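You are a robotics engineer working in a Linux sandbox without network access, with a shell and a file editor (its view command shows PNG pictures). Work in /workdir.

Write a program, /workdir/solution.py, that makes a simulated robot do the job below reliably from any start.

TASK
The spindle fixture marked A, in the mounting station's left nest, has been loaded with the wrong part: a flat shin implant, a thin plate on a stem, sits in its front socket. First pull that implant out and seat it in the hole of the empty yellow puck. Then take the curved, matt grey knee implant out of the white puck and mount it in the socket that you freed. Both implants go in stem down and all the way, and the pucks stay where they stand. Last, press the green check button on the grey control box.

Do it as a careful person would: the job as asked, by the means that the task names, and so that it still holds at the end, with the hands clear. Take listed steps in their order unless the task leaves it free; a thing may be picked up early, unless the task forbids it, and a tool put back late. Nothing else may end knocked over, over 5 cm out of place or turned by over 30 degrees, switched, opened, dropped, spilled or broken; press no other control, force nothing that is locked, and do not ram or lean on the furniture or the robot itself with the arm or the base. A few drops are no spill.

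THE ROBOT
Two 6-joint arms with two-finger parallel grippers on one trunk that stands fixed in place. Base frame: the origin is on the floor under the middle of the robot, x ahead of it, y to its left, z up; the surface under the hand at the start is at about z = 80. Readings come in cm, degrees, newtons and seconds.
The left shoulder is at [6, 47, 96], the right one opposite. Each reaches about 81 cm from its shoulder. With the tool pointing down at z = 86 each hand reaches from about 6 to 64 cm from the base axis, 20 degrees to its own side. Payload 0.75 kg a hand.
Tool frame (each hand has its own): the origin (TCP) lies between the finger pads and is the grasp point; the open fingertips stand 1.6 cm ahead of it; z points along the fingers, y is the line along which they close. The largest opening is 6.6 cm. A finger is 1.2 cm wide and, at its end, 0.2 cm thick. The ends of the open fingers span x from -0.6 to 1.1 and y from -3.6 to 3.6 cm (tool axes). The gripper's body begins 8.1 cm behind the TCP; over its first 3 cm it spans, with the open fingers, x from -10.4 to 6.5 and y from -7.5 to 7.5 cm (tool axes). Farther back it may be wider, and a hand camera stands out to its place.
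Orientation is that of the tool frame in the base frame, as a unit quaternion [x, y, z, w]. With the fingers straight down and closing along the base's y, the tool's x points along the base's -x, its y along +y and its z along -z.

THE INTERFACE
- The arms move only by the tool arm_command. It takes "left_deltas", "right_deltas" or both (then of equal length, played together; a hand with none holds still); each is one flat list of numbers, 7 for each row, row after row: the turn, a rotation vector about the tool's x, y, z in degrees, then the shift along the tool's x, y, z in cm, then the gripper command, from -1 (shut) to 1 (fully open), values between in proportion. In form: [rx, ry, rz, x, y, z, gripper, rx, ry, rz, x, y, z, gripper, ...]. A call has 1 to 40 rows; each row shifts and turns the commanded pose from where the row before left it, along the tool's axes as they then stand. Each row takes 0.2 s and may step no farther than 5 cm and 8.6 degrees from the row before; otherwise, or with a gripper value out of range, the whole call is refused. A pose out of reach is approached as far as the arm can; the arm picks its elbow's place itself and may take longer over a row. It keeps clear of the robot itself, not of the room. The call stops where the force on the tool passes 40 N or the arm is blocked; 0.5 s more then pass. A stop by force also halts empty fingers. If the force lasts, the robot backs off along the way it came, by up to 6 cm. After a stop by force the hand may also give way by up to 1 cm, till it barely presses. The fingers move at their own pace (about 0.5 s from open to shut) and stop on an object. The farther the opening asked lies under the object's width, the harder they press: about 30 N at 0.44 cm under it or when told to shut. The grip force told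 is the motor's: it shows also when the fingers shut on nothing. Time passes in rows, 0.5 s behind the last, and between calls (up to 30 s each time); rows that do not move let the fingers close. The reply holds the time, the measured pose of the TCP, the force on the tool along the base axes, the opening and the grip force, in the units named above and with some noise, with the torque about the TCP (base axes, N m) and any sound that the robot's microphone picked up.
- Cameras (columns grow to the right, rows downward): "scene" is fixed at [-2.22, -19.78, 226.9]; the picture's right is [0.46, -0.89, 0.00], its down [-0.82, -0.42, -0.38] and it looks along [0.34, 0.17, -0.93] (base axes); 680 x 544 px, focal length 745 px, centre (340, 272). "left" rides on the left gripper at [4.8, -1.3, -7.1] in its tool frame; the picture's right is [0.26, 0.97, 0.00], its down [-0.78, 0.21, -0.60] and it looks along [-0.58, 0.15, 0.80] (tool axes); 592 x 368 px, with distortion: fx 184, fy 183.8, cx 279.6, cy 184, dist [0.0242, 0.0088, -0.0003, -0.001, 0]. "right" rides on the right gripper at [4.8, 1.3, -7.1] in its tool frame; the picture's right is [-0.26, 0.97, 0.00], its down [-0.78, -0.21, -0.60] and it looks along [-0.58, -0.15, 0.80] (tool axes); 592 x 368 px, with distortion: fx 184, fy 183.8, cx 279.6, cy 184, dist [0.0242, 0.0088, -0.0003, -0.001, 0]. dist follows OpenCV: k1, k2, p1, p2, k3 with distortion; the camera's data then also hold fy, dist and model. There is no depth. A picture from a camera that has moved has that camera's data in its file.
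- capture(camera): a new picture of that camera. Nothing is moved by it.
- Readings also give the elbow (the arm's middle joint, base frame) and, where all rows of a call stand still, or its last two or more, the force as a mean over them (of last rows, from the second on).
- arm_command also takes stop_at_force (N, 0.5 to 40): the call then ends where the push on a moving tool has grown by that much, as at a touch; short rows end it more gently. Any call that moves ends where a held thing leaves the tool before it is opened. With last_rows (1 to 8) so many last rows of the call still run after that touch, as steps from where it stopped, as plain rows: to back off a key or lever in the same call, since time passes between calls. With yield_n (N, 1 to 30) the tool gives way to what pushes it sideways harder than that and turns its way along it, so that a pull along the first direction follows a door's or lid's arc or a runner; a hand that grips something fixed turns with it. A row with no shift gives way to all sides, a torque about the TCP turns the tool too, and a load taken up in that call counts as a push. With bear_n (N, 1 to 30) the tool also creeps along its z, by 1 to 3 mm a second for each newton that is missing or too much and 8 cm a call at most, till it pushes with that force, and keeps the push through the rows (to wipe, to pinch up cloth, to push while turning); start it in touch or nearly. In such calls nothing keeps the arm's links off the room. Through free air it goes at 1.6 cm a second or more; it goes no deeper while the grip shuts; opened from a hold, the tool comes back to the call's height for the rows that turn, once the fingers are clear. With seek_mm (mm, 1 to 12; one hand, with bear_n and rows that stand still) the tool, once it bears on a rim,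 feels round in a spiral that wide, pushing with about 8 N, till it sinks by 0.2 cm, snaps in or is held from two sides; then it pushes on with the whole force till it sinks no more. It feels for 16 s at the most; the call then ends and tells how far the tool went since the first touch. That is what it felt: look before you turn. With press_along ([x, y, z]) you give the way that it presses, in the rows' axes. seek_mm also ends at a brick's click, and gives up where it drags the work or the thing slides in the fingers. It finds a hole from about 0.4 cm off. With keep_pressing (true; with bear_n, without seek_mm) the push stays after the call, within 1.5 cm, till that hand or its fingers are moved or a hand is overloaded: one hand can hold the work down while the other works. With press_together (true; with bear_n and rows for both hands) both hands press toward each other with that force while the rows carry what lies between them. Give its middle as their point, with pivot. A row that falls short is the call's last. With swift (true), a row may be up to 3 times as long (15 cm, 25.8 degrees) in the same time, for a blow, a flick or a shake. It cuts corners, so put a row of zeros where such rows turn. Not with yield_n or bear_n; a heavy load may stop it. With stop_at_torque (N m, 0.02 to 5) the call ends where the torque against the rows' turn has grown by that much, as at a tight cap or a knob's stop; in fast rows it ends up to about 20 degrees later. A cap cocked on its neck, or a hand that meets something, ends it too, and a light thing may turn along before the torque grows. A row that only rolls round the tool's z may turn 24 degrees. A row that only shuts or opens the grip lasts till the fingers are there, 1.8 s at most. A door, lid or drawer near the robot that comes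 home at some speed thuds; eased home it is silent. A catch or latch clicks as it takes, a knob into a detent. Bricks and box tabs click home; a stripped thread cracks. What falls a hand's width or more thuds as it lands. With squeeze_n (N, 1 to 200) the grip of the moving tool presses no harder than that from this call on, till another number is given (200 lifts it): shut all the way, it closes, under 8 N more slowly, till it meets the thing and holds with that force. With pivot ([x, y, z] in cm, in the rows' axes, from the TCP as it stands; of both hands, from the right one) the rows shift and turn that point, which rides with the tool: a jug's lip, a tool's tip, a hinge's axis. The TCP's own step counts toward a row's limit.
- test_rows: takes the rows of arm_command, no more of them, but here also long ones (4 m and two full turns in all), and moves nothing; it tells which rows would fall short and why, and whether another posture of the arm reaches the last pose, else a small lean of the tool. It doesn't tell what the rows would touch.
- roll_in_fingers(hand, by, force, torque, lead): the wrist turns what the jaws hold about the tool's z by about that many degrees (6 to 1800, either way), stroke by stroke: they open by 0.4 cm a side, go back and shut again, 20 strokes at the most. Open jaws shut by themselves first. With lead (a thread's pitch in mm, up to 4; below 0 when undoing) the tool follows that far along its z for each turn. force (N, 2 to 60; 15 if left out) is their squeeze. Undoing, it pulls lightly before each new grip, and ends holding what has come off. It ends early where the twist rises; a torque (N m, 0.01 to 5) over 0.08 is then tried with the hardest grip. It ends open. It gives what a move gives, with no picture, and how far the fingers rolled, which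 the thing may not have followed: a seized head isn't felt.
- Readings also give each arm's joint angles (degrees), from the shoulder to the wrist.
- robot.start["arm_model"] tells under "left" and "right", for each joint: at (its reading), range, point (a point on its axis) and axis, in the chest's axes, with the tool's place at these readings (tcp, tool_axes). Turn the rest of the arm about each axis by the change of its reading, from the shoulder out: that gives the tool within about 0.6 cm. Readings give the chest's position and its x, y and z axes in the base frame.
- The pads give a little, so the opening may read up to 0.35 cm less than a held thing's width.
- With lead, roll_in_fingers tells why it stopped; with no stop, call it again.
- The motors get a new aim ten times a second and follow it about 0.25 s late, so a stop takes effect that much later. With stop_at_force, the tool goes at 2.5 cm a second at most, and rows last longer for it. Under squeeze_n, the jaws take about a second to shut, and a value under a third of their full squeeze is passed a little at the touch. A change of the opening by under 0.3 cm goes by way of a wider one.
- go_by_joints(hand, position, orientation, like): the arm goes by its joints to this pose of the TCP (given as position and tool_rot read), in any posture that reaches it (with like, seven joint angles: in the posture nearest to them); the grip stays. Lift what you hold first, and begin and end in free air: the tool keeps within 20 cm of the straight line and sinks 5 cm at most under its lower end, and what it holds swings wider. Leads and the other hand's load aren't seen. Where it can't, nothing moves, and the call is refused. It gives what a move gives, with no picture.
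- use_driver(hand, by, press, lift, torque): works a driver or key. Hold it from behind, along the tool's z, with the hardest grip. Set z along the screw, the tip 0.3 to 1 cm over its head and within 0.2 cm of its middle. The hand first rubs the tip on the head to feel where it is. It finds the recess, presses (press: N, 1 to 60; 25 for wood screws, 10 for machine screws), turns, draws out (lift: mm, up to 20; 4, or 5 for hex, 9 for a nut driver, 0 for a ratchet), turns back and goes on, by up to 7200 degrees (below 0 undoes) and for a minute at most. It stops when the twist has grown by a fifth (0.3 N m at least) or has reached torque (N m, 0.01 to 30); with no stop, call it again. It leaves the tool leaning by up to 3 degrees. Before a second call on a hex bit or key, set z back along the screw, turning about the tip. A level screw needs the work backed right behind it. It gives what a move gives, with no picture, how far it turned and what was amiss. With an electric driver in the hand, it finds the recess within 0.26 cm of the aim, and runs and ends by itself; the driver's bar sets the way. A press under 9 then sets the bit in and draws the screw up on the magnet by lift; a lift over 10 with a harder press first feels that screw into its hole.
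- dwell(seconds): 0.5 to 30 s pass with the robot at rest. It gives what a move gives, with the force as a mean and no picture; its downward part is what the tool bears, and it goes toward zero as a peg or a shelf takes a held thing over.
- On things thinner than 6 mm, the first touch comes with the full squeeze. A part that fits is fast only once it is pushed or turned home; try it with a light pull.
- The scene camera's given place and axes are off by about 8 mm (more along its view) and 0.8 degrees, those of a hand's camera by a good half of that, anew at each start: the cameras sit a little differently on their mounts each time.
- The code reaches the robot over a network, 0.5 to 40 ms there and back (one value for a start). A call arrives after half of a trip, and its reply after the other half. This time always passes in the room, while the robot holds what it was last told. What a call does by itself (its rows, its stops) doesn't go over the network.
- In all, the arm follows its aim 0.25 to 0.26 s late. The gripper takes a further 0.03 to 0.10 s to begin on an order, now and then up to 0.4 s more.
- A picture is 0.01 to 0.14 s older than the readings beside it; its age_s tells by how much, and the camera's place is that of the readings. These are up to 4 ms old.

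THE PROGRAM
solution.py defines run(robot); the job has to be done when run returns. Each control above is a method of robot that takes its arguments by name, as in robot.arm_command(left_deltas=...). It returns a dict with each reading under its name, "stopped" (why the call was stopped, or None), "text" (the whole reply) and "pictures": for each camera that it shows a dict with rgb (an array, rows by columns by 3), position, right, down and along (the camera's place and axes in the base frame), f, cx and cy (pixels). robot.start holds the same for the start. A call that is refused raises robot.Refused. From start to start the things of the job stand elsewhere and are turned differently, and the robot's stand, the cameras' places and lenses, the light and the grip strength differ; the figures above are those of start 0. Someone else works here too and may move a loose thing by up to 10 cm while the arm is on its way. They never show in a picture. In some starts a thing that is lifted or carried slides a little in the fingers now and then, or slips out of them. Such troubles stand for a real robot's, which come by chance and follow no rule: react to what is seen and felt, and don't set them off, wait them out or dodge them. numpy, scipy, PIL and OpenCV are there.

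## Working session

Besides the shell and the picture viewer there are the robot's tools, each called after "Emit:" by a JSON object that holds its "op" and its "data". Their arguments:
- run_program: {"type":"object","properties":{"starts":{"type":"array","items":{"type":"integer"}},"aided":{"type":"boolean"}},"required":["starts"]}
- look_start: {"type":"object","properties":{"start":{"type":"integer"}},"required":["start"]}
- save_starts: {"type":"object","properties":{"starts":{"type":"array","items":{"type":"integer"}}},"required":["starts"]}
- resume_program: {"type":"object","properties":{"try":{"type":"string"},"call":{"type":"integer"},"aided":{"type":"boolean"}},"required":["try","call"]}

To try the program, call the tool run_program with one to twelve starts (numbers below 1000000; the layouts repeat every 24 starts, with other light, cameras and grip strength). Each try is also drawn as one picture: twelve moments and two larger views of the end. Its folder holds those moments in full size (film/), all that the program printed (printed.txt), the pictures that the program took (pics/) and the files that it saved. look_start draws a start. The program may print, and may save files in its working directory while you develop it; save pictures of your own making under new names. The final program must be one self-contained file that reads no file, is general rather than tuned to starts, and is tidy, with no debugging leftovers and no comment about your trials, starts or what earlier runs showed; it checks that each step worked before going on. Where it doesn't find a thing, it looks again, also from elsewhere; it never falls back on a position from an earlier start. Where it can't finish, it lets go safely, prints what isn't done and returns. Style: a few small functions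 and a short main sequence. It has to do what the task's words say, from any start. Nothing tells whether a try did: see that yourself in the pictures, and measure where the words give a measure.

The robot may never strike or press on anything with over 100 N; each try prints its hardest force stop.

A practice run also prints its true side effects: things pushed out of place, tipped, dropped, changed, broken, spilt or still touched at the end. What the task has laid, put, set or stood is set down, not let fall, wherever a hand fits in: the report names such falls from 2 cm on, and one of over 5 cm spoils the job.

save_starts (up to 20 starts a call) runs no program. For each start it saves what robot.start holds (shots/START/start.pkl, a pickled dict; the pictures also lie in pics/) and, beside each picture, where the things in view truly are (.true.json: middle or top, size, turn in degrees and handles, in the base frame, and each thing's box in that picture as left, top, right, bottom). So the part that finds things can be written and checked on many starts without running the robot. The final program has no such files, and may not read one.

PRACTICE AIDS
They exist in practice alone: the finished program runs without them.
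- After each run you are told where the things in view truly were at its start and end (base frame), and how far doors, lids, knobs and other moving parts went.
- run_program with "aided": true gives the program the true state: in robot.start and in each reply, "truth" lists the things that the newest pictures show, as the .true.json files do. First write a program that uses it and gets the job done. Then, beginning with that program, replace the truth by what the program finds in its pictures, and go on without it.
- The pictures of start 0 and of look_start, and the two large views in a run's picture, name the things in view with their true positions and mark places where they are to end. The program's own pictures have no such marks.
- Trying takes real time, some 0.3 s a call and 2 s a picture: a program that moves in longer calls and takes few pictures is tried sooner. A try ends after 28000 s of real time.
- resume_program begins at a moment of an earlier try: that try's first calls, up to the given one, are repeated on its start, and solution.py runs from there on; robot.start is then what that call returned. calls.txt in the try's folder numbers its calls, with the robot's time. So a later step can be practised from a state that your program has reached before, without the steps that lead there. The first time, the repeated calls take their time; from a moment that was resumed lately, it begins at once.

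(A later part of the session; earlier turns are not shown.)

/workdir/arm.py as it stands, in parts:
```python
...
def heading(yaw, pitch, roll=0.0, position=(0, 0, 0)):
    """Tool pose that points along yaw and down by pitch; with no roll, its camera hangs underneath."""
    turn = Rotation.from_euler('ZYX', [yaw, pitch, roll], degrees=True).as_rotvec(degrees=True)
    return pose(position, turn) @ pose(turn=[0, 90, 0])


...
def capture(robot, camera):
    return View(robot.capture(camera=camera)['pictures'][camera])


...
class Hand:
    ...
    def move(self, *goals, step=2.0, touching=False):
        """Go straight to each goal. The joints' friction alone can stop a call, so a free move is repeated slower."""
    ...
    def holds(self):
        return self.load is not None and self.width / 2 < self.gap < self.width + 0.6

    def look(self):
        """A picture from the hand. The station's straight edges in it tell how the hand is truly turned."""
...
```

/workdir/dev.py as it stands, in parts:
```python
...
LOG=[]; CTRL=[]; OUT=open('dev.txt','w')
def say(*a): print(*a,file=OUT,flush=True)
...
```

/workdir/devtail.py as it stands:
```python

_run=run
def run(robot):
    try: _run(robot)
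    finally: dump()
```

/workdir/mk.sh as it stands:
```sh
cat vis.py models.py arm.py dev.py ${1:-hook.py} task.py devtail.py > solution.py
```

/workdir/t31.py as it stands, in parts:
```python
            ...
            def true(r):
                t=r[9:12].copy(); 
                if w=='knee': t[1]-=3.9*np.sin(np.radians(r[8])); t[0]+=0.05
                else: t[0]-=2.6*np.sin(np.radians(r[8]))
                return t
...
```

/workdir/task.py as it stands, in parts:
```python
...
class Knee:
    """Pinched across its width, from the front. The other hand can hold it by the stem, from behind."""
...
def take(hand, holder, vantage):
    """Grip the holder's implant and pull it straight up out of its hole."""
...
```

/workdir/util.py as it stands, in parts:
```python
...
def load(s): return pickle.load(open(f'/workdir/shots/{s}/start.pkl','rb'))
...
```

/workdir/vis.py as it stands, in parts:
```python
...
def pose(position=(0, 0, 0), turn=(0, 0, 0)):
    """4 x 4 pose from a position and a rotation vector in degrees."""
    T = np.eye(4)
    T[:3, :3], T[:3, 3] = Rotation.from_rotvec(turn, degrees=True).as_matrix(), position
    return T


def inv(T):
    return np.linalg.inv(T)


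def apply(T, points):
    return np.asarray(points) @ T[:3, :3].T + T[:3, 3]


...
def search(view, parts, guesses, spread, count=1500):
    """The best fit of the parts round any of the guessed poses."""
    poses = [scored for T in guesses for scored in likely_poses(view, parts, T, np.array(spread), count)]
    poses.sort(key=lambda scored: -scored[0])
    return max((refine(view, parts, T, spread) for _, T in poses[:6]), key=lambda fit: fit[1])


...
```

```bash
cd /workdir && sed -n 1,215p task_v58.py
```

```text
# The job

YELLOW, GREEN = [[1, 0, -1], [0, 1, -1]], [[-1, 1, 0], [0, 1, -1]]
NEAR, FAR = [0.35, 0.35, 0.35, 0.6, 0.6, 0.6], [1.3, 1.3, 1.3, 1.2, 1.2, 1.2]
TABLE = 80.0
FINGERTIPS = pose([-0.4, 0, -1.6])
ARCH = pose([0, 0, 4.9])


class Shin:
    """Pinched flat by its plate, from the front.

    It counts as seen where a picture has more than the share shown of its edges.
    grasp and review are poses of the hand; the implant may slide and turn round pinch, to within play of one of slides.
    Its tip comes to the hole by way of entry, is measured at the places in showing, is drawn along sweep till
    overshoot past the hole's middle, and is pushed in by depth."""
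    name, parts, shown = 'shin implant', SHIN, 0.45
    width, height, depth = 0.53, 5.23, 1.8
    grasp = pose([-0.2, 0, 4.965]) @ heading(0, 0, -90) @ pose([-1.7, 0, -1.6])
    review = heading(0, 30, -90, [0, 0, 1]) @ pose([-2.5, 0, -8])
    pinch, play = pose([-0.6, 1.3, 4.965]), [0.4, 0.5, 0.05, 0.6, 0.6, 6]
    slides = [pose(), pose([0.8, 0, 0])]
    entry, showing = [-3, 0, 8], [[-2.5, 0, 4.5], [0, 1, 4], [0, 0, 2.5]]
    sweep, overshoot = np.array([1.0, 0, 0]), 0.35


class Knee:
    """Pinched across its width, from the front."""
    name, parts, hollow, shown = 'knee implant', KNEE, knee_facets() + stem(6.9), 0.58
    width, height, depth = 5.65, 7.55, 2.8
    grasp = ARCH @ heading(0, 20) @ pose([0.2, 0, -2.0])
    stem_grasp, stem_width = pose([0.5, 0, 1.5]) @ heading(180, 15), 1.15
    review = pose([-7, 0, 0]) @ SEATED @ grasp
    pinch, play = pose([-2.15, 0, 5.95]), [0.3, 0.1, 0.3, 1.2, 3.2, 2]
    slides = [pose([0, 0, -before], [0, swing, 0]) @ pose([0, 0, -after])
              for before, after in ((0.3, 0), (1.3, 0), (0, 1.3)) for swing in range(-21, 90, 12)]
    entry, showing = [-17.5, -2, 8], [[-10, -7.5, 6], [-8, -6, 5.5], [-7, -5, 4]]
    sweep, overshoot = np.array([0, 1.0, 0]), 0.8


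def grid(x0, x1, y0, y1, z, step):
    x, y = np.meshgrid(np.arange(x0, x1, step), np.arange(y0, y1, step))
    return np.dstack([x, y, np.full(x.shape, z)])


def check_grip(hand):
    if hand.load and not hand.holds():
        raise Lost(f'the {hand.load.name} has slipped out of the fingers')


class Holder:
    """A puck, the fixture or the control box, with the implant that stands in it at first.

    area: x from, x to, y from, y to and z of where to look for it. yaw: the direction from which it is loaded."""

    def __init__(self, name, shape, area, tint=None, load=None):
        self.name, self.shape, self.area, self.tint, self.load = name, shape, area, tint, load
        self.pose, self.yaw, self.refilled = None, 0, False

    @property
    def parts(self):
        return self.shape + (moved(self.load.parts, SEATED) if self.load else [])

    def find_in(self, view):
        if not self.tint:
            guesses = [pose(place) for place in grid(*self.area, 12).reshape(-1, 3)]
            return search(view, self.parts, guesses, [3, 3, 0.3, 0.1, 0.1, 0.3], 3000)
        drop, radius = (2.1, 4.6) if self.shape is PUCK else (0, 1.3)
        tinted = np.min(view.rgb @ np.transpose(self.tint), 2) / (view.rgb.mean(2) + 60)
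        place, _ = strongest_spot(view, tinted, grid(*self.area, 0.25) - drop * UP, radius)
        return search(view, self.parts, [pose(place + drop * UP)], [0.6, 0.6, 0.3, 0.1, 0.1, 0.3])

    def spot(self, views):
        """Find it roughly, anywhere in its area, in whichever picture shows it best."""
        T, share = max((self.find_in(view) for view in views), key=lambda fit: fit[1])
        self.pose = T if share > 0.45 else None
        say('spot', self.name, T[:3, 3], round(share, 2))  #D

    def track(self, hand, spreads=(NEAR, FAR), hidden=None):
        """Look from the hand, and place it by that picture. hidden: parts and pose of what stands in front of it."""
        check_grip(hand)
        view = hand.look()
        hidden = (hand.load.parts, hand.pose @ hand.held) if hand.load else hidden
        clear = view.copy().cover(*hidden) if hidden else view
        for spread in spreads:
            T, share = search(clear, self.parts, [self.pose], spread, 3000 if spread is NEAR else 12000)
            note(clear, self.parts, T, share, self.name)  #D
            if share > 0.6:
                break
        if share < 0.55:
            raise Lost(f'the {self.name} is not to be seen')
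        upright = np.degrees(np.cross(T[:3, 2], UP)) if self.shape is PUCK else -turn_of(T)
        self.pose = hand.straighten(view, upright) @ T
        redo(view, hand, self.pose @ inv(T))  #D
        if not self.load:
            self.pose = pose(self.pose[:3, 3])
        return view


class LooseKnee:
    """The knee implant in the other hand or on the table, near an expected pose."""

    def __init__(self, expected, parts=KNEE):
        self.pose, self.parts = expected, moved(parts, inv(ARCH))

    def track(self, hand):
        view, before, spread = hand.look(), self.pose @ ARCH, [0.6, 0.6, 0.6, 3, 5, 3]
        fits = [refine(view, self.parts, before, spread)]
        for shift in [(0, 0, 0), *product((-1.1, 1.1), repeat=3)]:
            fits.append(search(view, self.parts, [before @ pose(shift)], spread, 3000))
        T, share = max(fits, key=lambda fit: fit[1] - 0.04 * np.linalg.norm((fit[0] - before)[:3, 3]))
        note(view, self.parts, T, share, 'loose')  #D
        if share < 0.42:
            raise Lost('the knee implant is not to be seen')
        self.pose = T @ inv(ARCH)

    def gets_into(self, hand, grasp, width):
        with suppress(Lost):
            hand.move(self.pose @ grasp @ STAND_OFF, step=3)
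            self.track(hand)
            close_in(hand, self, grasp)
            hand.grip(Knee, grasp, width)
        state(hand, 'taken')  #D
        return hand.holds()


def close_in(hand, thing, place):
    """Go along the fingers to this place at the thing, and look again after each step."""
    for back, within in ((6, 1.0), (3.2, 0.25), (1.5, 0.25), (0, 0.25)):
        goal = place @ pose([0, 0, -back])
        for _ in range(4):
            hand.move(thing.pose @ goal, step=1.5)
            thing.track(hand)
            state(hand, f'approach {back}', thing.pose @ goal)  #D
            if np.linalg.norm(difference(hand.pose, thing.pose @ goal)[:3]) < within:
                break


def take(hand, holder, vantage):
    """Grip the holder's implant and pull it straight up out of its hole."""
    implant = holder.load
    hand.move(holder.pose @ vantage, step=3)
    holder.track(hand, [FAR[:5] + [3 if holder.shape is PUCK else 1.2]])
    hand.set_gap(implant.width + 2.1)
    close_in(hand, holder, SEATED @ implant.grasp)
    hand.grip(implant, implant.grasp, implant.width)
    start = hand.pose
    for height in (1.5, 3.5, 5):
        if hand.holds():
            hand.move(pose([0, 0, height]) @ start, step=0.6, touching=height > 4)
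            hand.look()
            state(hand, 'lift', pose([0, 0, height]) @ start)  #D
    if not hand.holds():
        hand.set_gap(implant.width + 2.1)
        raise Lost(f'the {implant.name} does not come out of the {holder.name}')
    holder.load = None


def swing_in(hand):
    """By how many degrees the knee implant has swung between the fingers since it was gripped."""
    return turn_of(Knee.grasp @ hand.held)[1]


def easy_yaw(hand):
    """The direction from which the knee implant reaches the fixture with neither elbow nor wrist nearly straight."""
    return 14 - swing_in(hand) / 2


def regrip(hand, helper):
    """The helper holds the knee implant by the stem while the hand pinches it anew."""
    say('REGRIP', swing_in(hand))  #D
    before, between = hand.pose, heading(45, 55, 0, [42, -15, 106])
    meeting = pose([37, -4, 103], [0, 0, 90]) @ pose(turn=[0, swing_in(hand) / 2, 0]) @ inv(hand.held)
    hand.visit(between, meeting, meeting)
    check_grip(hand)
    expected = hand.pose @ hand.held
    if LooseKnee(expected).gets_into(helper, Knee.stem_grasp, Knee.stem_width):
        for _ in range(3):
            hand.set_gap(OPEN)
            hand.retreat(7)
            if LooseKnee(expected).gets_into(hand, Knee.grasp, Knee.width):
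                break
        else:
            raise Unfinished('the knee implant cannot be gripped anew')
    helper.leave()
    hand.visit(between, before)


def hand_over(left, right):
    """The left hand holds the knee implant out by the stem, and the right one pinches it."""
    along, facing = left.held[2, :3], Knee.grasp[:3, 2]
    level = Rotation.align_vectors([[0, -1, 0], [1, 0, 0]], [along - facing, along + facing])[0].as_rotvec(degrees=True)
    meetings = [pose([38, 0, 109], [0, tilt, 0]) @ pose(turn=level) @ inv(ARCH) for tilt in range(10, 171, 20)]
    meetings.sort(key=lambda T: -min(left.room(T @ inv(left.held)), right.room(T @ Knee.grasp)))
    for meeting in meetings[:3]:
        say('HAND OVER', along, turn_of(meeting).round())  #D
        left.visit(meeting @ inv(left.held), meeting @ inv(left.held))
        check_grip(left)
        if LooseKnee(left.pose @ left.held).gets_into(right, Knee.grasp, Knee.width):
            return left.leave()
        right.leave()
    raise Unfinished('the knee implant cannot be handed over')


def fallen_pose(view, place):
    """How the knee implant rests near this place: on its arch or on a side."""
    fits = []
    for turn in ([0, -142, 0], [0, -158, 0], [0, -174, 0], [90, 0, 0], [-90, 0, 0]):
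        rest = pose(turn=turn) @ inv(ARCH)
        for yaws in np.arange(0, 360, 20).reshape(-1, 3):
            guesses = [pose(place, yaw * UP) for yaw in yaws]
            T, share = search(view, moved(Knee.hollow, rest), guesses, [1.1, 1.1, 0.4, 1, 4, 5], 3000)
            fits.append((share, T @ rest))
```

```bash
cd /workdir && cat > solution.py <<'E'
import numpy as np
from scipy.spatial.transform import Rotation
def run(robot):
    r=robot.dwell(seconds=0.5)
    print(r['right_position'], r['right_finger_gap'], r['right_grip_force'])
    R=Rotation.from_quat(r['right_tool_rot']).as_matrix()
    d=R.T@[0,0,2.0]
    r=robot.arm_command(right_deltas=[0,0,0,*map(float,d),-1]*6+[0,0,0,0,0,0,-1])
    print(r['text'][-900:])
    robot.capture(camera='right'); robot.capture(camera='scene')
    r=robot.dwell(seconds=1)
    print(r['right_position'], r['right_finger_gap'], r['right_grip_force'])
E
```

```text
(no output)
```

Emit:
{"op": "resume_program", "data": {"try": "059_start85", "call": 68}}

```text
start 85: the program ran to its end; ended at 99 s after 5 calls; force stops 0; side effects: casting is still touched; picture: runs/060_start85/film.png
truly, at the start (base frame, cm): flat shin implant middle [69.4, -19.0, 105.6], turned -90.0 degrees; yellow puck socket top [48.8, -37.8, 82.0], turned 19.0 degrees; matt knee implant middle [44.0, -11.0, 85.9], turned -90.0 degrees; check button middle [61.7, 35.0, 86.8], slid to -0.0 (shut 0.0, open 0.5); carrier puck middle [48.8, -37.8, 82.3], turned 19.0 degrees; emergency stop button middle [62.7, 52.8, 88.7], slid to 0.0 (shut 0.0, open 0.9); nest selector switch middle [62.0, 46.5, 87.1], turned to -40.0 degrees (shut -40.0, open 40.0); turn button middle [61.7, 40.5, 86.8], slid to -0.0 (shut 0.0,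 open 0.5)
truly, at the end (base frame, cm): flat shin implant middle [49.0, -37.7, 84.6], turned -123.0 degrees; matt knee implant middle [41.3, -11.5, 101.7], turned -91.0 degrees; fixture A socket 1 top [69.5, -19.0, 103.0], turned -90.0 degrees; check button middle [61.7, 35.0, 86.8], slid to -0.0 (shut 0.0, open 0.5); carrier puck middle [44.0, -11.0, 82.3], turned -90.0 degrees; catch tray middle [60.5, -20.0, 80.7], turned -90.0 degrees; left turning nest middle [75.0, -19.0, 95.9], turned to -0.0 degrees (shut 0.0, open 360.0); carrier puck middle [49.2, -37.8, 82.3], turned 19.0 degrees; spindle fixture middle [75.0, -19.0, 119.0], turned -90.0 degrees; middle table drawer middle [47.0, -24.3, 66.5], slid to 0.0 (shut 0.0, open 38.0); socket tray middle [66.5, 14.0, 81.7], turned -90.0 degrees; emergency stop button middle [62.7, 52.8, 88.7], slid to 0.0 (shut 0.0, open 0.9); nest selector switch middle [62.0, 46.5, 87.1], turned to -40.0 degrees (shut -40.0, open 40.0); turn button middle [61.7, 40.5, 86.8], slid to -0.0 (shut 0.0, open 0.5)
truly, parts that move: check button slides from 0 (shut) to 5 (open) mm: -0 at the start, -0 to -0 on the way, -0 at the end; emergency stop button slides from 0 (shut) to 9 (open) mm: 0 at the start, 0 to 0 on the way, 0 at the end; nest selector switch turns from -40 (shut) to 40 (open) degrees: -40 at the start, -40 to -40 on the way, -40 at the end; turn button slides from 0 (shut) to 5 (open) mm: -0 at the start, -0 to -0 on the way, -0 at the end; left turning nest turns from 0 (shut) to 360 (open) degrees: -0 at the start, -0 to -0 on the way, -0 at the end; right turning nest turns from 0 (shut) to 360 (open) degrees: 0 at the start, 0 to 0 on the way, 0 at the end; hold-down plate slides from 0 (shut) to 80 (open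) mm: -0 at the start, -0 to -0 on the way, -0 at the end; middle table drawer slides from 0 (shut) to 380 (open) mm: 0 at the start, 0 to 0 on the way, 0 at the end
[41.74, -11.67, 91.54] 5.66 23.6
t: 97.0
left_position: [30.06, 47.01, 115.82]
left_tool_rot: [0.001, 1.0, 0.0, -0.004]
left_force: [-0.5, -0.4, -0.7]
left_torque: [0.0, -0.03, -0.01]
left_finger_gap: 6.58
left_grip_force: 0.1
left_joint angles: [0.0, -19.1, 0.0, 90.7, 0.0, 109.0, -0.2]
left_elbow: [1.75, 47.1, 126.43]
right_position: [41.51, -11.77, 103.42]
right_tool_rot: [0.001, 0.826, -0.013, 0.563]
right_force: [0.6, 1.3, -11.6]
right_torque: [0.13, 0.02, 0.41]
right_finger_gap: 5.84
right_grip_force: 23.9
right_joint angles: [64.6, 12.9, 0.0, 103.1, -79.2, 59.9, 107.2]
right_elbow: [11.44, -35.51, 123.71]
right joints allow a turn about the tool's z of: [60.0, -280.0]
chest position: [0.02, 0.01, 96.0]
chest axes: [[1.0, 0.0, 0.0], [0.0, 1.0, 0.0], [0.0, 0.0, 1.0]]
[41.54, -11.79, 103.51] 5.84 23.8
```

```bash
cd /workdir && cp sol_final_v3.py solution.py; ls runs/060_start85/pics | tail -6; python - <<'E'
import glob, cv2, numpy as np
f=sorted(glob.glob('runs/060_start85/pics/*_right.png'))[-1]
a=cv2.imread(f); b=cv2.imread('runs/059_start85/pics/083_right.png')
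cv2.imwrite('mine/a.png',np.hstack([cv2.resize(x[60:300,150:450],None,fx=2.2,fy=2.2,interpolation=cv2.INTER_CUBIC) for x in (b,a)]))
E
grep -h "MEASURE knee\|SLID\|REGRIP" runs/04[0-9]*/dev.txt runs/03[0-9]*/dev.txt | awk '{print}' | wc -l
```

```text
084_right.json
084_right.png
087_right.json
087_right.png
088_scene.json
088_scene.png
127
```

View /workdir/mine/a.png

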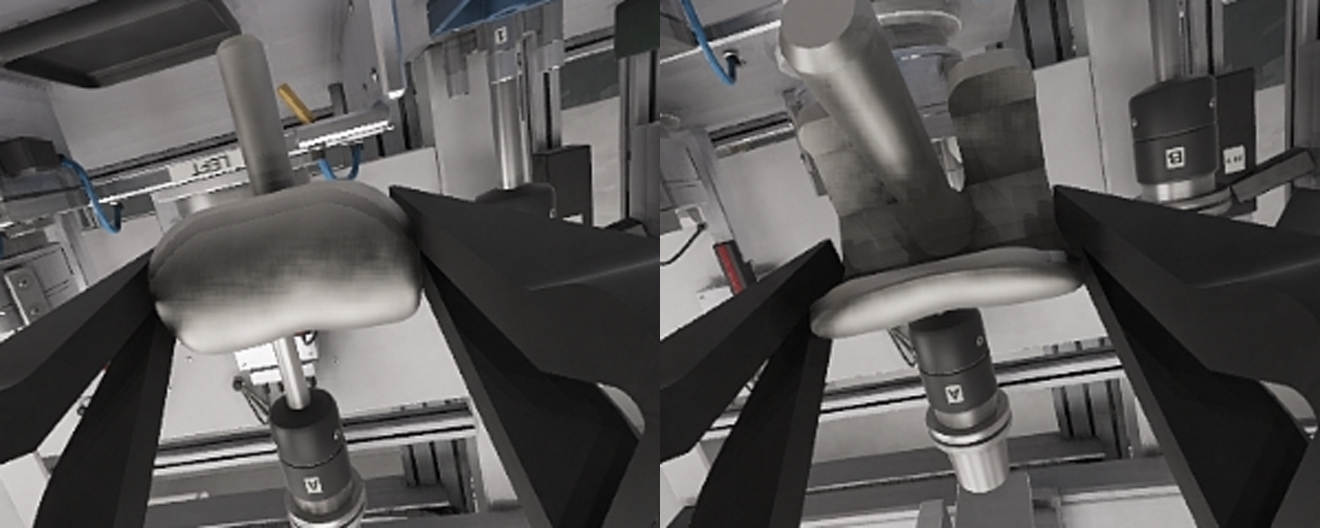

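```bash
cd /workdir && ls task_v*.py; for d in $(ls -d runs/0*_start* | awk -F_ '!s[$1]++'); do echo -n "${d:5:3} "; grep -h -m1 -E "4\.9\]\) @ heading|ARCH @ heading\(0|KNEE_GRASP *=" $d/solution.py | sed 's/^ *//' | cut -c1-90; echo; done | grep -v '^$' | awk '{k=$0; sub(/^[0-9]+ /,"",k); if(k!=p) print; p=k}'; grep -H "REGRIP" runs/*/dev.txt | cut -c1-70 | awk -F: '{a[$1]=a[$1]" "substr($2,8,4)} END{for(k in a) print k,a[k]}' | sort
```

```text
task_v17.py
task_v2.py
task_v21.py
task_v23.py
task_v25.py
task_v27.py
task_v30.py
task_v33.py
task_v40.py
task_v42.py
task_v49.py
task_v50.py
task_v51.py
task_v55.py
task_v58.py
022 knee = Implant('knee', KNEE, pose([0, 0, 4.9]) @ heading(0, 20) @ pose([0.2, 0, -2.0]), 6.
023 knee = Implant('knee implant', KNEE, pose([0, 0, 4.9]) @ heading(0, 20) @ pose([0.2, 0, -2
025 grasp = pose([0, 0, 4.9]) @ heading(0, 20) @ pose([0.2, 0, -2.0])
046 
049 grasp = pose([0, 0, 4.9]) @ heading(0, 20) @ pose([0.2, 0, -2.0])
051 grasp = ARCH @ heading(0, 20) @ pose([0.2, 0, -2.0])
059 grasp = pose([0, 0, 4.9]) @ heading(0, 20) @ pose([0.2, 0, -2.0])
060 
runs/030_start24/dev.txt  59.2
runs/031_start29/dev.txt  41.3
runs/031_start32/dev.txt  60.5
runs/031_start33/dev.txt  65.1
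runs/034_start28/dev.txt  59.8
runs/034_start31/dev.txt  21.0 34.6 13.7
runs/034_start42/dev.txt  17.6
runs/036_start42/dev.txt  13.9 15.0
runs/050_start16/dev.txt  80.0
runs/053_start2/dev.txt  66.9
runs/053_start20/dev.txt  63.8
runs/053_start4/dev.txt  65.7
runs/053_start72/dev.txt  58.6
runs/053_start9/dev.txt  66.5
runs/054_start20/dev.txt  68.1
runs/054_start4/dev.txt  64.1
runs/054_start42/dev.txt  58.8
runs/054_start72/dev.txt  48.2 41.9 17.9
runs/055_start17/dev.txt  46.5 57.0 51.0 52.2 52.6 50.2 50.1 50.2 49.0 55.5 55.8 57.6 48.6 56.1 48.7 46.2grep: runs/002_start1/solution.py: No such file or directory
```

```bash
cd /workdir && cat state_at.py; echo ----; cat hook.py; echo ----; cat hook_slip.py; echo; python - <<'E'
import json,glob
f=sorted(glob.glob('shots/*/*.true.json')+glob.glob('shots/*/pics/*scene.true.json'))[0]
t=json.load(open(f)); 
t=t if isinstance(t,list) else t.get('things',t)
print([x for x in t if 'knee' in x['name']])
E
grep -h "MEASURE knee" runs/0[34]*/dev.txt | awk '{print}' | cut -c1-130 | awk 'NR%6==0' | head -24
```

```text
from dbg import *
def state_src(run,n):
    L=pickle.load(open(f'/workdir/runs/{run}/log.pkl','rb'))
    l=[l for l in L if l['n']<=n and 'hand' in l][-1]
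    tool=tool_of(l['last']); bend=inv(tool)@l['hand']; mount=inv(l['hand'])@l['camera']@inv(View(l['pic']).camera)@tool
    return f"    right.bend=np.array({bend.round(7).tolist()}); right.mount=np.array({mount.round(7).tolist()})\n"
----
def hook(job, steps):
    return steps
----
def hook(job, steps):
    """let each implant slip back into its hole once, early in the lift"""
    done=set(); look=Hand.look
    def slipping(self):
        if self.load and self.load not in done:
            done.add(self.load); say('INDUCED slip',self.load.name)
            self.opening=min(2*(self.load.width+2.1)/OPEN-1,1); self.send([self.aim]*5)
        return look(self)
    Hand.look=slipping
    return steps

[{'name': 'matt knee implant', 'centre': [44.0, -11.0, 85.9], 'size': [6.0, 5.7, 7.8], 'yaw': -90.0, 'tilt': 0, 'foot_top_z': [82.0, 89.8], 'box': [389, 314, 428, 352]}]
MEASURE knee implant [ 0.37  0.01 -0.1 ] [-0.1  4.  -1.9] tip [-0.05 -0.06 -0.23] 0.78 5.66
MEASURE knee implant [ 0.1  -0.02 -0.05] [ 0.4  2.3 -1.4] tip [-0.14 -0.03 -0.13] 0.82 5.65
MEASURE knee implant [0.26 0.02 0.03] [ 0.6  5.8 -1.7] tip [-0.35  0.03 -0.16] 0.78 5.62
MEASURE knee implant [-0.13  0.01  0.06] [-0.2 -0.4 -1. ] tip [-0.09 -0.05  0.08] 0.87 5.64
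MEASURE knee implant [-0.01  0.03  0.16] [-0.4  0.1 -0.7] tip [-0.01 -0.04  0.16] 0.84 5.63
MEASURE knee implant [-0.02 -0.01  0.08] [-0.6  1.   1.4] tip [-0.12 -0.02  0.04] 0.82 5.61
MEASURE knee implant [ 0.49 -0.03 -0.05] [ 1.5 10.2  1.4] tip [-0.61  0.17 -0.34] 0.7 5.63
MEASURE knee implant [ 0.03  0.02 -0.02] [-0.2  3.6  0.9] tip [-0.36  0.03 -0.15] 0.81 5.62
MEASURE knee implant [-0.01 -0.02 -0.04] [-0.3 -0.7  1. ] tip [ 0.06 -0.01 -0.01] 0.8 5.66
MEASURE knee implant [-0.03 -0.04  0.02] [-0.1 -0.4  1.6] tip [0.   0.   0.04] 0.85 5.67
MEASURE knee implant [-0.07 -0.01  0.01] [-0.5 -0.8  0.4] tip [ 0.01 -0.05  0.04] 0.8 5.64
MEASURE knee implant [-0.02  0.01  0.06] [0.4 4.4 0.2] tip [-0.49  0.07 -0.09] 0.83 5.62
MEASURE knee implant [0.05 0.03 0.12] [0.5 0.7 1.8] tip [-0.02  0.15  0.1 ] 0.83 5.64
MEASURE knee implant [0.09 0.01 0.13] [0.1 0.7 0. ] tip [0.02 0.02 0.1 ] 0.84 5.61
MEASURE knee implant [0.01 0.02 0.06] [-1.  -0.1 -2.3] tip [ 0.02 -0.16  0.07] 0.86 5.65
```

```bash
cd /workdir && cat > hook_grip.py <<'E'
GRASP=(20,0.2,-2.0)
def hook(job, steps):
    r=job.right
    Knee.grasp=pose([0,0,4.9])@heading(0,GRASP[0])@pose([GRASP[1],0,GRASP[2]])
    def rel(tag):
        r.look()
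        t=[x for x in LOG[-1]['truth'] or [] if 'knee' in x['name']]
        if not t: return say('REL',tag,'not seen',r.gap)
        t=t[0]; c=apply(inv(r.pose),t['centre'])
        say('REL',tag,'t',r.reply['t'],'z',round(r.pose[2,3],1),c.round(1),'tilt',t['tilt'],'yaw',t['yaw'],'gap',r.gap,'f',r.reply['right_grip_force'])
    def test():
        take(r, job.white, heading(0, 55, 0, [-6, 0, 11.5])); rel('taken')
        base=r.pose
        for k in range(10):
            for d in ([0,0,12],[6,-20,18],[0,0,12],[0,0,2]):
                r.move(pose(d)@base); rel(k)
                if not r.holds(): return say('DROPPED')
    return [('test',test,r,job.white)]
E
sh mk.sh hook_grip.py; wc -l solution.py
```

```text
1082 solution.py
```

Emit:
{"op": "run_program", "data": {"starts": [72,85,73,24], "aided": true}}

```text
start 72: the program ran to its end; ended at 148 s after 106 calls; force stops 0; side effects: casting is still touched; casting does not stay where it was left; picture: runs/061_start72/film.png
truly, at the start (base frame, cm): flat shin implant middle [69.4, -19.0, 105.6], turned -90.0 degrees; yellow puck socket top [42.9, -35.6, 82.0], turned 23.0 degrees; matt knee implant middle [44.0, -11.0, 85.9], turned -90.0 degrees; fixture A socket 1 top [69.5, -19.0, 103.0], turned -90.0 degrees; check button middle [61.7, 35.0, 86.8], slid to -0.0 (shut 0.0, open 0.5); carrier puck middle [42.9, -35.6, 82.3], turned 23.0 degrees; emergency stop button middle [62.7, 52.8, 88.7], slid to 0.0 (shut 0.0, open 0.9); nest selector switch middle [62.0, 46.5, 87.1], turned to -40.0 degrees (shut -40.0, open 40.0); turn button middle [61.7, 40.5, 86.8], slid to -0.0 (shut 0.0, open 0.5)
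truly, at the end (base frame, cm): flat shin implant middle [69.4, -19.0, 105.6], turned -90.0 degrees; yellow puck socket top [42.9, -35.6, 82.0], turned 23.0 degrees; matt knee implant middle [42.0, -11.4, 92.2], turned -88.0 degrees; fixture A socket 1 top [69.5, -19.0, 103.0], turned -90.0 degrees; check button middle [61.7, 35.0, 86.8], slid to -0.0 (shut 0.0, open 0.5); carrier puck middle [43.9, -11.2, 82.3], turned -90.0 degrees; catch tray middle [60.5, -20.0, 80.7], turned -90.0 degrees; carrier puck middle [42.9, -35.6, 82.3], turned 23.0 degrees; middle table drawer middle [47.0, -24.3, 66.5], slid to 0.0 (shut 0.0, open 38.0); left turning nest middle [75.0, -19.0, 95.9], turned to -0.0 degrees (shut 0.0, open 360.0); socket tray middle [66.5, 14.0, 81.7], turned -90.0 degrees; spindle fixture middle [75.0, -19.0, 119.0], turned -90.0 degrees; emergency stop button middle [62.7, 52.8, 88.7], slid to 0.0 (shut 0.0, open 0.9); nest selector switch middle [62.0, 46.5, 87.1], turned to -40.0 degrees (shut -40.0, open 40.0); turn button middle [61.7, 40.5, 86.8], slid to -0.0 (shut 0.0, open 0.5); left table drawer middle [47.0, 22.2, 66.5], slid to 0.0 (shut 0.0, open 38.0)
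truly, parts that move: check button slides from 0 (shut) to 5 (open) mm: -0 at the start, -0 to -0 on the way, -0 at the end; emergency stop button slides from 0 (shut) to 9 (open) mm: 0 at the start, 0 to 0 on the way, 0 at the end; nest selector switch turns from -40 (shut) to 40 (open) degrees: -40 at the start, -40 to -40 on the way, -40 at the end; turn button slides from 0 (shut) to 5 (open) mm: -0 at the start, -0 to -0 on the way, -0 at the end; middle table drawer slides from 0 (shut) to 380 (open) mm: 0 at the start, 0 to 0 on the way, 0 at the end; left turning nest turns from 0 (shut) to 360 (open) degrees: -0 at the start, -0 to -0 on the way, -0 at the end; left table drawer slides from 0 (shut) to 380 (open) mm: 0 at the start, 0 to 0 on the way, 0 at the end; right turning nest turns from 0 (shut) to 360 (open) degrees: 0 at the start, 0 to 0 on the way, 0 at the end

start 85: the program ran to its end; ended at 149 s after 104 calls; force stops 0; side effects: casting is still touched; casting does not stay where it was left; picture: runs/061_start85/film.png
truly, at the start (base frame, cm): flat shin implant middle [69.4, -19.0, 105.6], turned -90.0 degrees; yellow puck socket top [48.8, -37.8, 82.0], turned 19.0 degrees; matt knee implant middle [44.0, -11.0, 85.9], turned -90.0 degrees; check button middle [61.7, 35.0, 86.8], slid to -0.0 (shut 0.0, open 0.5); carrier puck middle [48.8, -37.8, 82.3], turned 19.0 degrees; emergency stop button middle [62.7, 52.8, 88.7], slid to 0.0 (shut 0.0, open 0.9); nest selector switch middle [62.0, 46.5, 87.1], turned to -40.0 degrees (shut -40.0, open 40.0); turn button middle [61.7, 40.5, 86.8], slid to -0.0 (shut 0.0, open 0.5)
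truly, at the end (base frame, cm): flat shin implant middle [69.4, -19.0, 105.6], turned -90.0 degrees; yellow puck socket top [48.8, -37.8, 82.0], turned 19.0 degrees; matt knee implant middle [43.8, -10.9, 91.4], turned -90.0 degrees; check button middle [61.7, 35.0, 86.8], slid to -0.0 (shut 0.0, open 0.5); carrier puck middle [43.8, -11.1, 82.3], turned -90.0 degrees; catch tray middle [60.5, -20.0, 80.7], turned -90.0 degrees; carrier puck middle [48.8, -37.8, 82.3], turned 19.0 degrees; middle table drawer middle [47.0, -24.3, 66.5], slid to 0.0 (shut 0.0, open 38.0); left turning nest middle [75.0, -19.0, 95.9], turned to -0.0 degrees (shut 0.0, open 360.0); socket tray middle [66.5, 14.0, 81.7], turned -90.0 degrees; emergency stop button middle [62.7, 52.8, 88.7], slid to 0.0 (shut 0.0, open 0.9); nest selector switch middle [62.0, 46.5, 87.1], turned to -40.0 degrees (shut -40.0, open 40.0); spindle fixture middle [75.0, -19.0, 119.0], turned -90.0 degrees; left table drawer middle [47.0, 22.2, 66.5], slid to 0.0 (shut 0.0, open 38.0); turn button middle [61.7, 40.5, 86.8], slid to -0.0 (shut 0.0, open 0.5)
truly, parts that move: check button slides from 0 (shut) to 5 (open) mm: -0 at the start, -0 to -0 on the way, -0 at the end; emergency stop button slides from 0 (shut) to 9 (open) mm: 0 at the start, 0 to 0 on the way, 0 at the end; nest selector switch turns from -40 (shut) to 40 (open) degrees: -40 at the start, -40 to -40 on the way, -40 at the end; turn button slides from 0 (shut) to 5 (open) mm: -0 at the start, -0 to -0 on the way, -0 at the end; middle table drawer slides from 0 (shut) to 380 (open) mm: 0 at the start, 0 to 0 on the way, 0 at the end; left turning nest turns from 0 (shut) to 360 (open) degrees: -0 at the start, -0 to -0 on the way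, -0 at the end; left table drawer slides from 0 (shut) to 380 (open) mm: 0 at the start, 0 to 0 on the way, 0 at the end; right turning nest turns from 0 (shut) to 360 (open) degrees: 0 at the start, 0 to 0 on the way, 0 at the end

start 73: the program ran to its end; ended at 147 s after 104 calls; force stops 0; side effects: casting is still touched; casting does not stay where it was left; picture: runs/061_start73/film.png
truly, at the start (base frame, cm): flat shin implant middle [69.4, -19.0, 105.6], turned -90.0 degrees; yellow puck socket top [40.5, -28.4, 82.0], turned -93.0 degrees; matt knee implant middle [44.0, -11.0, 85.9], turned -90.0 degrees; check button middle [61.7, 35.0, 86.8], slid to -0.0 (shut 0.0, open 0.5); carrier puck middle [40.5, -28.4, 82.3], turned -93.0 degrees; emergency stop button middle [62.7, 52.8, 88.7], slid to 0.0 (shut 0.0, open 0.9); nest selector switch middle [62.0, 46.5, 87.1], turned to -40.0 degrees (shut -40.0, open 40.0); turn button middle [61.7, 40.5, 86.8], slid to -0.0 (shut 0.0, open 0.5)
truly, at the end (base frame, cm): flat shin implant middle [69.4, -19.0, 105.6], turned -90.0 degrees; yellow puck socket top [40.5, -28.4, 82.0], turned -93.0 degrees; matt knee implant middle [43.6, -11.1, 90.8], turned -89.0 degrees; fixture A socket 1 top [69.5, -19.0, 103.0], turned -90.0 degrees; check button middle [61.7, 35.0, 86.8], slid to -0.0 (shut 0.0, open 0.5); carrier puck middle [43.8, -11.0, 82.3], turned -90.0 degrees; carrier puck middle [40.5, -28.4, 82.3], turned -93.0 degrees; catch tray middle [60.5, -20.0, 80.7], turned -90.0 degrees; middle table drawer middle [47.0, -24.3, 66.5], slid to 0.0 (shut 0.0, open 38.0); left turning nest middle [75.0, -19.0, 95.9], turned to -0.0 degrees (shut 0.0, open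 360.0); socket tray middle [66.5, 14.0, 81.7], turned -90.0 degrees; emergency stop button middle [62.7, 52.8, 88.7], slid to 0.0 (shut 0.0, open 0.9); nest selector switch middle [62.0, 46.5, 87.1], turned to -40.0 degrees (shut -40.0, open 40.0); turn button middle [61.7, 40.5, 86.8], slid to -0.0 (shut 0.0, open 0.5); spindle fixture middle [75.0, -19.0, 119.0], turned -90.0 degrees; left table drawer middle [47.0, 22.2, 66.5], slid to 0.0 (shut 0.0, open 38.0)
truly, parts that move: check button slides from 0 (shut) to 5 (open) mm: -0 at the start, -0 to -0 on the way, -0 at the end; emergency stop button slides from 0 (shut) to 9 (open) mm: 0 at the start, 0 to 0 on the way, 0 at the end; nest selector switch turns from -40 (shut) to 40 (open) degrees: -40 at the start, -40 to -40 on the way, -40 at the end; turn button slides from 0 (shut) to 5 (open) mm: -0 at the start, -0 to -0 on the way, -0 at the end; middle table drawer slides from 0 (shut) to 380 (open) mm: 0 at the start, 0 to 0 on the way, 0 at the end; left turning nest turns from 0 (shut) to 360 (open) degrees: -0 at the start, -0 to -0 on the way, -0 at the end; left table drawer slides from 0 (shut) to 380 (open) mm: 0 at the start, 0 to 0 on the way, 0 at the end; right turning nest turns from 0 (shut) to 360 (open) degrees: 0 at the start, 0 to 0 on the way, 0 at the end

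start 24: the program ran to its end; ended at 151 s after 106 calls; force stops 0; side effects: casting is still touched; casting does not stay where it was left; picture: runs/061_start24/film.png
truly, at the start (base frame, cm): flat shin implant middle [69.4, -19.0, 105.6], turned -90.0 degrees; yellow puck socket top [42.9, -35.6, 82.0], turned 23.0 degrees; matt knee implant middle [44.0, -11.0, 85.9], turned -90.0 degrees; fixture A socket 1 top [69.5, -19.0, 103.0], turned -90.0 degrees; check button middle [61.7, 35.0, 86.8], slid to -0.0 (shut 0.0, open 0.5); carrier puck middle [42.9, -35.6, 82.3], turned 23.0 degrees; emergency stop button middle [62.7, 52.8, 88.7], slid to 0.0 (shut 0.0, open 0.9); nest selector switch middle [62.0, 46.5, 87.1], turned to -40.0 degrees (shut -40.0, open 40.0); turn button middle [61.7, 40.5, 86.8], slid to -0.0 (shut 0.0, open 0.5)
truly, at the end (base frame, cm): flat shin implant middle [69.4, -19.0, 105.6], turned -90.0 degrees; yellow puck socket top [42.9, -35.6, 82.0], turned 23.0 degrees; matt knee implant middle [42.1, -11.4, 92.0], turned -92.0 degrees; fixture A socket 1 top [69.5, -19.0, 103.0], turned -90.0 degrees; check button middle [61.7, 35.0, 86.8], slid to -0.0 (shut 0.0, open 0.5); carrier puck middle [44.0, -11.0, 82.3], turned -90.0 degrees; catch tray middle [60.5, -20.0, 80.7], turned -90.0 degrees; carrier puck middle [42.9, -35.6, 82.3], turned 23.0 degrees; middle table drawer middle [47.0, -24.3, 66.5], slid to 0.0 (shut 0.0, open 38.0); left turning nest middle [75.0, -19.0, 95.9], turned to -0.0 degrees (shut 0.0, open 360.0); socket tray middle [66.5, 14.0, 81.7], turned -90.0 degrees; emergency stop button middle [62.7, 52.8, 88.7], slid to 0.0 (shut 0.0, open 0.9); nest selector switch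 middle [62.0, 46.5, 87.1], turned to -40.0 degrees (shut -40.0, open 40.0); spindle fixture middle [75.0, -19.0, 119.0], turned -90.0 degrees; turn button middle [61.7, 40.5, 86.8], slid to -0.0 (shut 0.0, open 0.5); left table drawer middle [47.0, 22.2, 66.5], slid to 0.0 (shut 0.0, open 38.0)
truly, parts that move: check button slides from 0 (shut) to 5 (open) mm: -0 at the start, -0 to -0 on the way, -0 at the end; emergency stop button slides from 0 (shut) to 9 (open) mm: 0 at the start, 0 to 0 on the way, 0 at the end; nest selector switch turns from -40 (shut) to 40 (open) degrees: -40 at the start, -40 to -40 on the way, -40 at the end; turn button slides from 0 (shut) to 5 (open) mm: -0 at the start, -0 to -0 on the way, -0 at the end; middle table drawer slides from 0 (shut) to 380 (open) mm: 0 at the start, 0 to 0 on the way, 0 at the end; left turning nest turns from 0 (shut) to 360 (open) degrees: -0 at the start, -0 to -0 on the way, -0 at the end; left table drawer slides from 0 (shut) to 380 (open) mm: 0 at the start, 0 to 0 on the way, 0 at the end; right turning nest turns from 0 (shut) to 360 (open) degrees: 0 at the start, 0 to 0 on the way, 0 at the end
```

```bash
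cd /workdir && cat > rel.py <<'E'
import sys,glob,re,numpy as np
for d in sorted(glob.glob(f'runs/{sys.argv[1]}_start*')):
    print(d); prev=None; n=0
    for l in open(d+'/dev.txt'):
        if l.startswith(('DROPPED','UNFIN','LOST','VARIANT','   !!')): print('  ',l.strip()[:140]); prev=None if l.startswith('VARIANT') else prev
        if not l.startswith('REL'): continue
        n+=1
        m=re.search(r'\[(.*)\] tilt (\S+) yaw (\S+) gap (\S+)',l)
        if not m: print('  ',l.strip()); continue
        v=np.r_[[float(x) for x in m[1].split()],float(m[2])/10,float(m[4])*8]
        if prev is None or np.abs(v-prev).max()>0.55: print('  ',n,l.strip()[4:]); prev=v
E
python rel.py 061
```

```text
runs/061_start24
   1 taken t 34.2 z 91.7 [ 0.2 -0.8  3.1] tilt 1 yaw -91.0 gap 5.62 f 33.0
   4 0 t 44.0 z 103.3 [ 0.6 -0.9  3. ] tilt 10 yaw -91.0 gap 5.62 f 32.9
   7 1 t 52.2 z 110.6 [ 0.9 -1.1  2.4] tilt 12 yaw -90.0 gap 5.59 f 32.8
   8 1 t 55.8 z 103.2 [ 0.8 -0.9  2.7] tilt 19 yaw -91.0 gap 5.59 f 33.3
   12 2 t 67.5 z 103.2 [ 1.  -0.9  2.4] tilt 26 yaw -91.0 gap 5.59 f 32.7
   20 4 t 90.7 z 103.1 [ 1.3 -0.9  2. ] tilt 37 yaw -92.0 gap 5.61 f 32.3
   23 5 t 98.7 z 110.8 [ 1.8 -1.1  1.4] tilt 38 yaw -91.0 gap 5.61 f 32.7
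   28 6 t 113.9 z 103.1 [ 1.5 -0.9  1.6] tilt 45 yaw -92.0 gap 5.61 f 32.3
runs/061_start72
   1 taken t 33.9 z 91.8 [ 0.1 -0.8  3.2] tilt 1 yaw -90.0 gap 5.65 f 21.2
   2 0 t 36.4 z 103.3 [ 1.4 -0.9  1.3] tilt 53 yaw -88.0 gap 5.65 f 20.7
runs/061_start73
   1 taken t 32.3 z 92.2 [2.6 0.3 1.6] tilt 0 yaw -89.0 gap 5.82 f 32.8
runs/061_start85
   1 taken t 32.0 z 91.9 [1.5 0.3 2.6] tilt 2 yaw -91.0 gap 5.83 f 24.1
```

```bash
cd /workdir && sed -i 's/^GRASP=.*/GRASP=(20,0.2,-0.5)/; s/range(10)/range(5)/' hook_grip.py && sh mk.sh hook_grip.py
```

```text
(no output)
```

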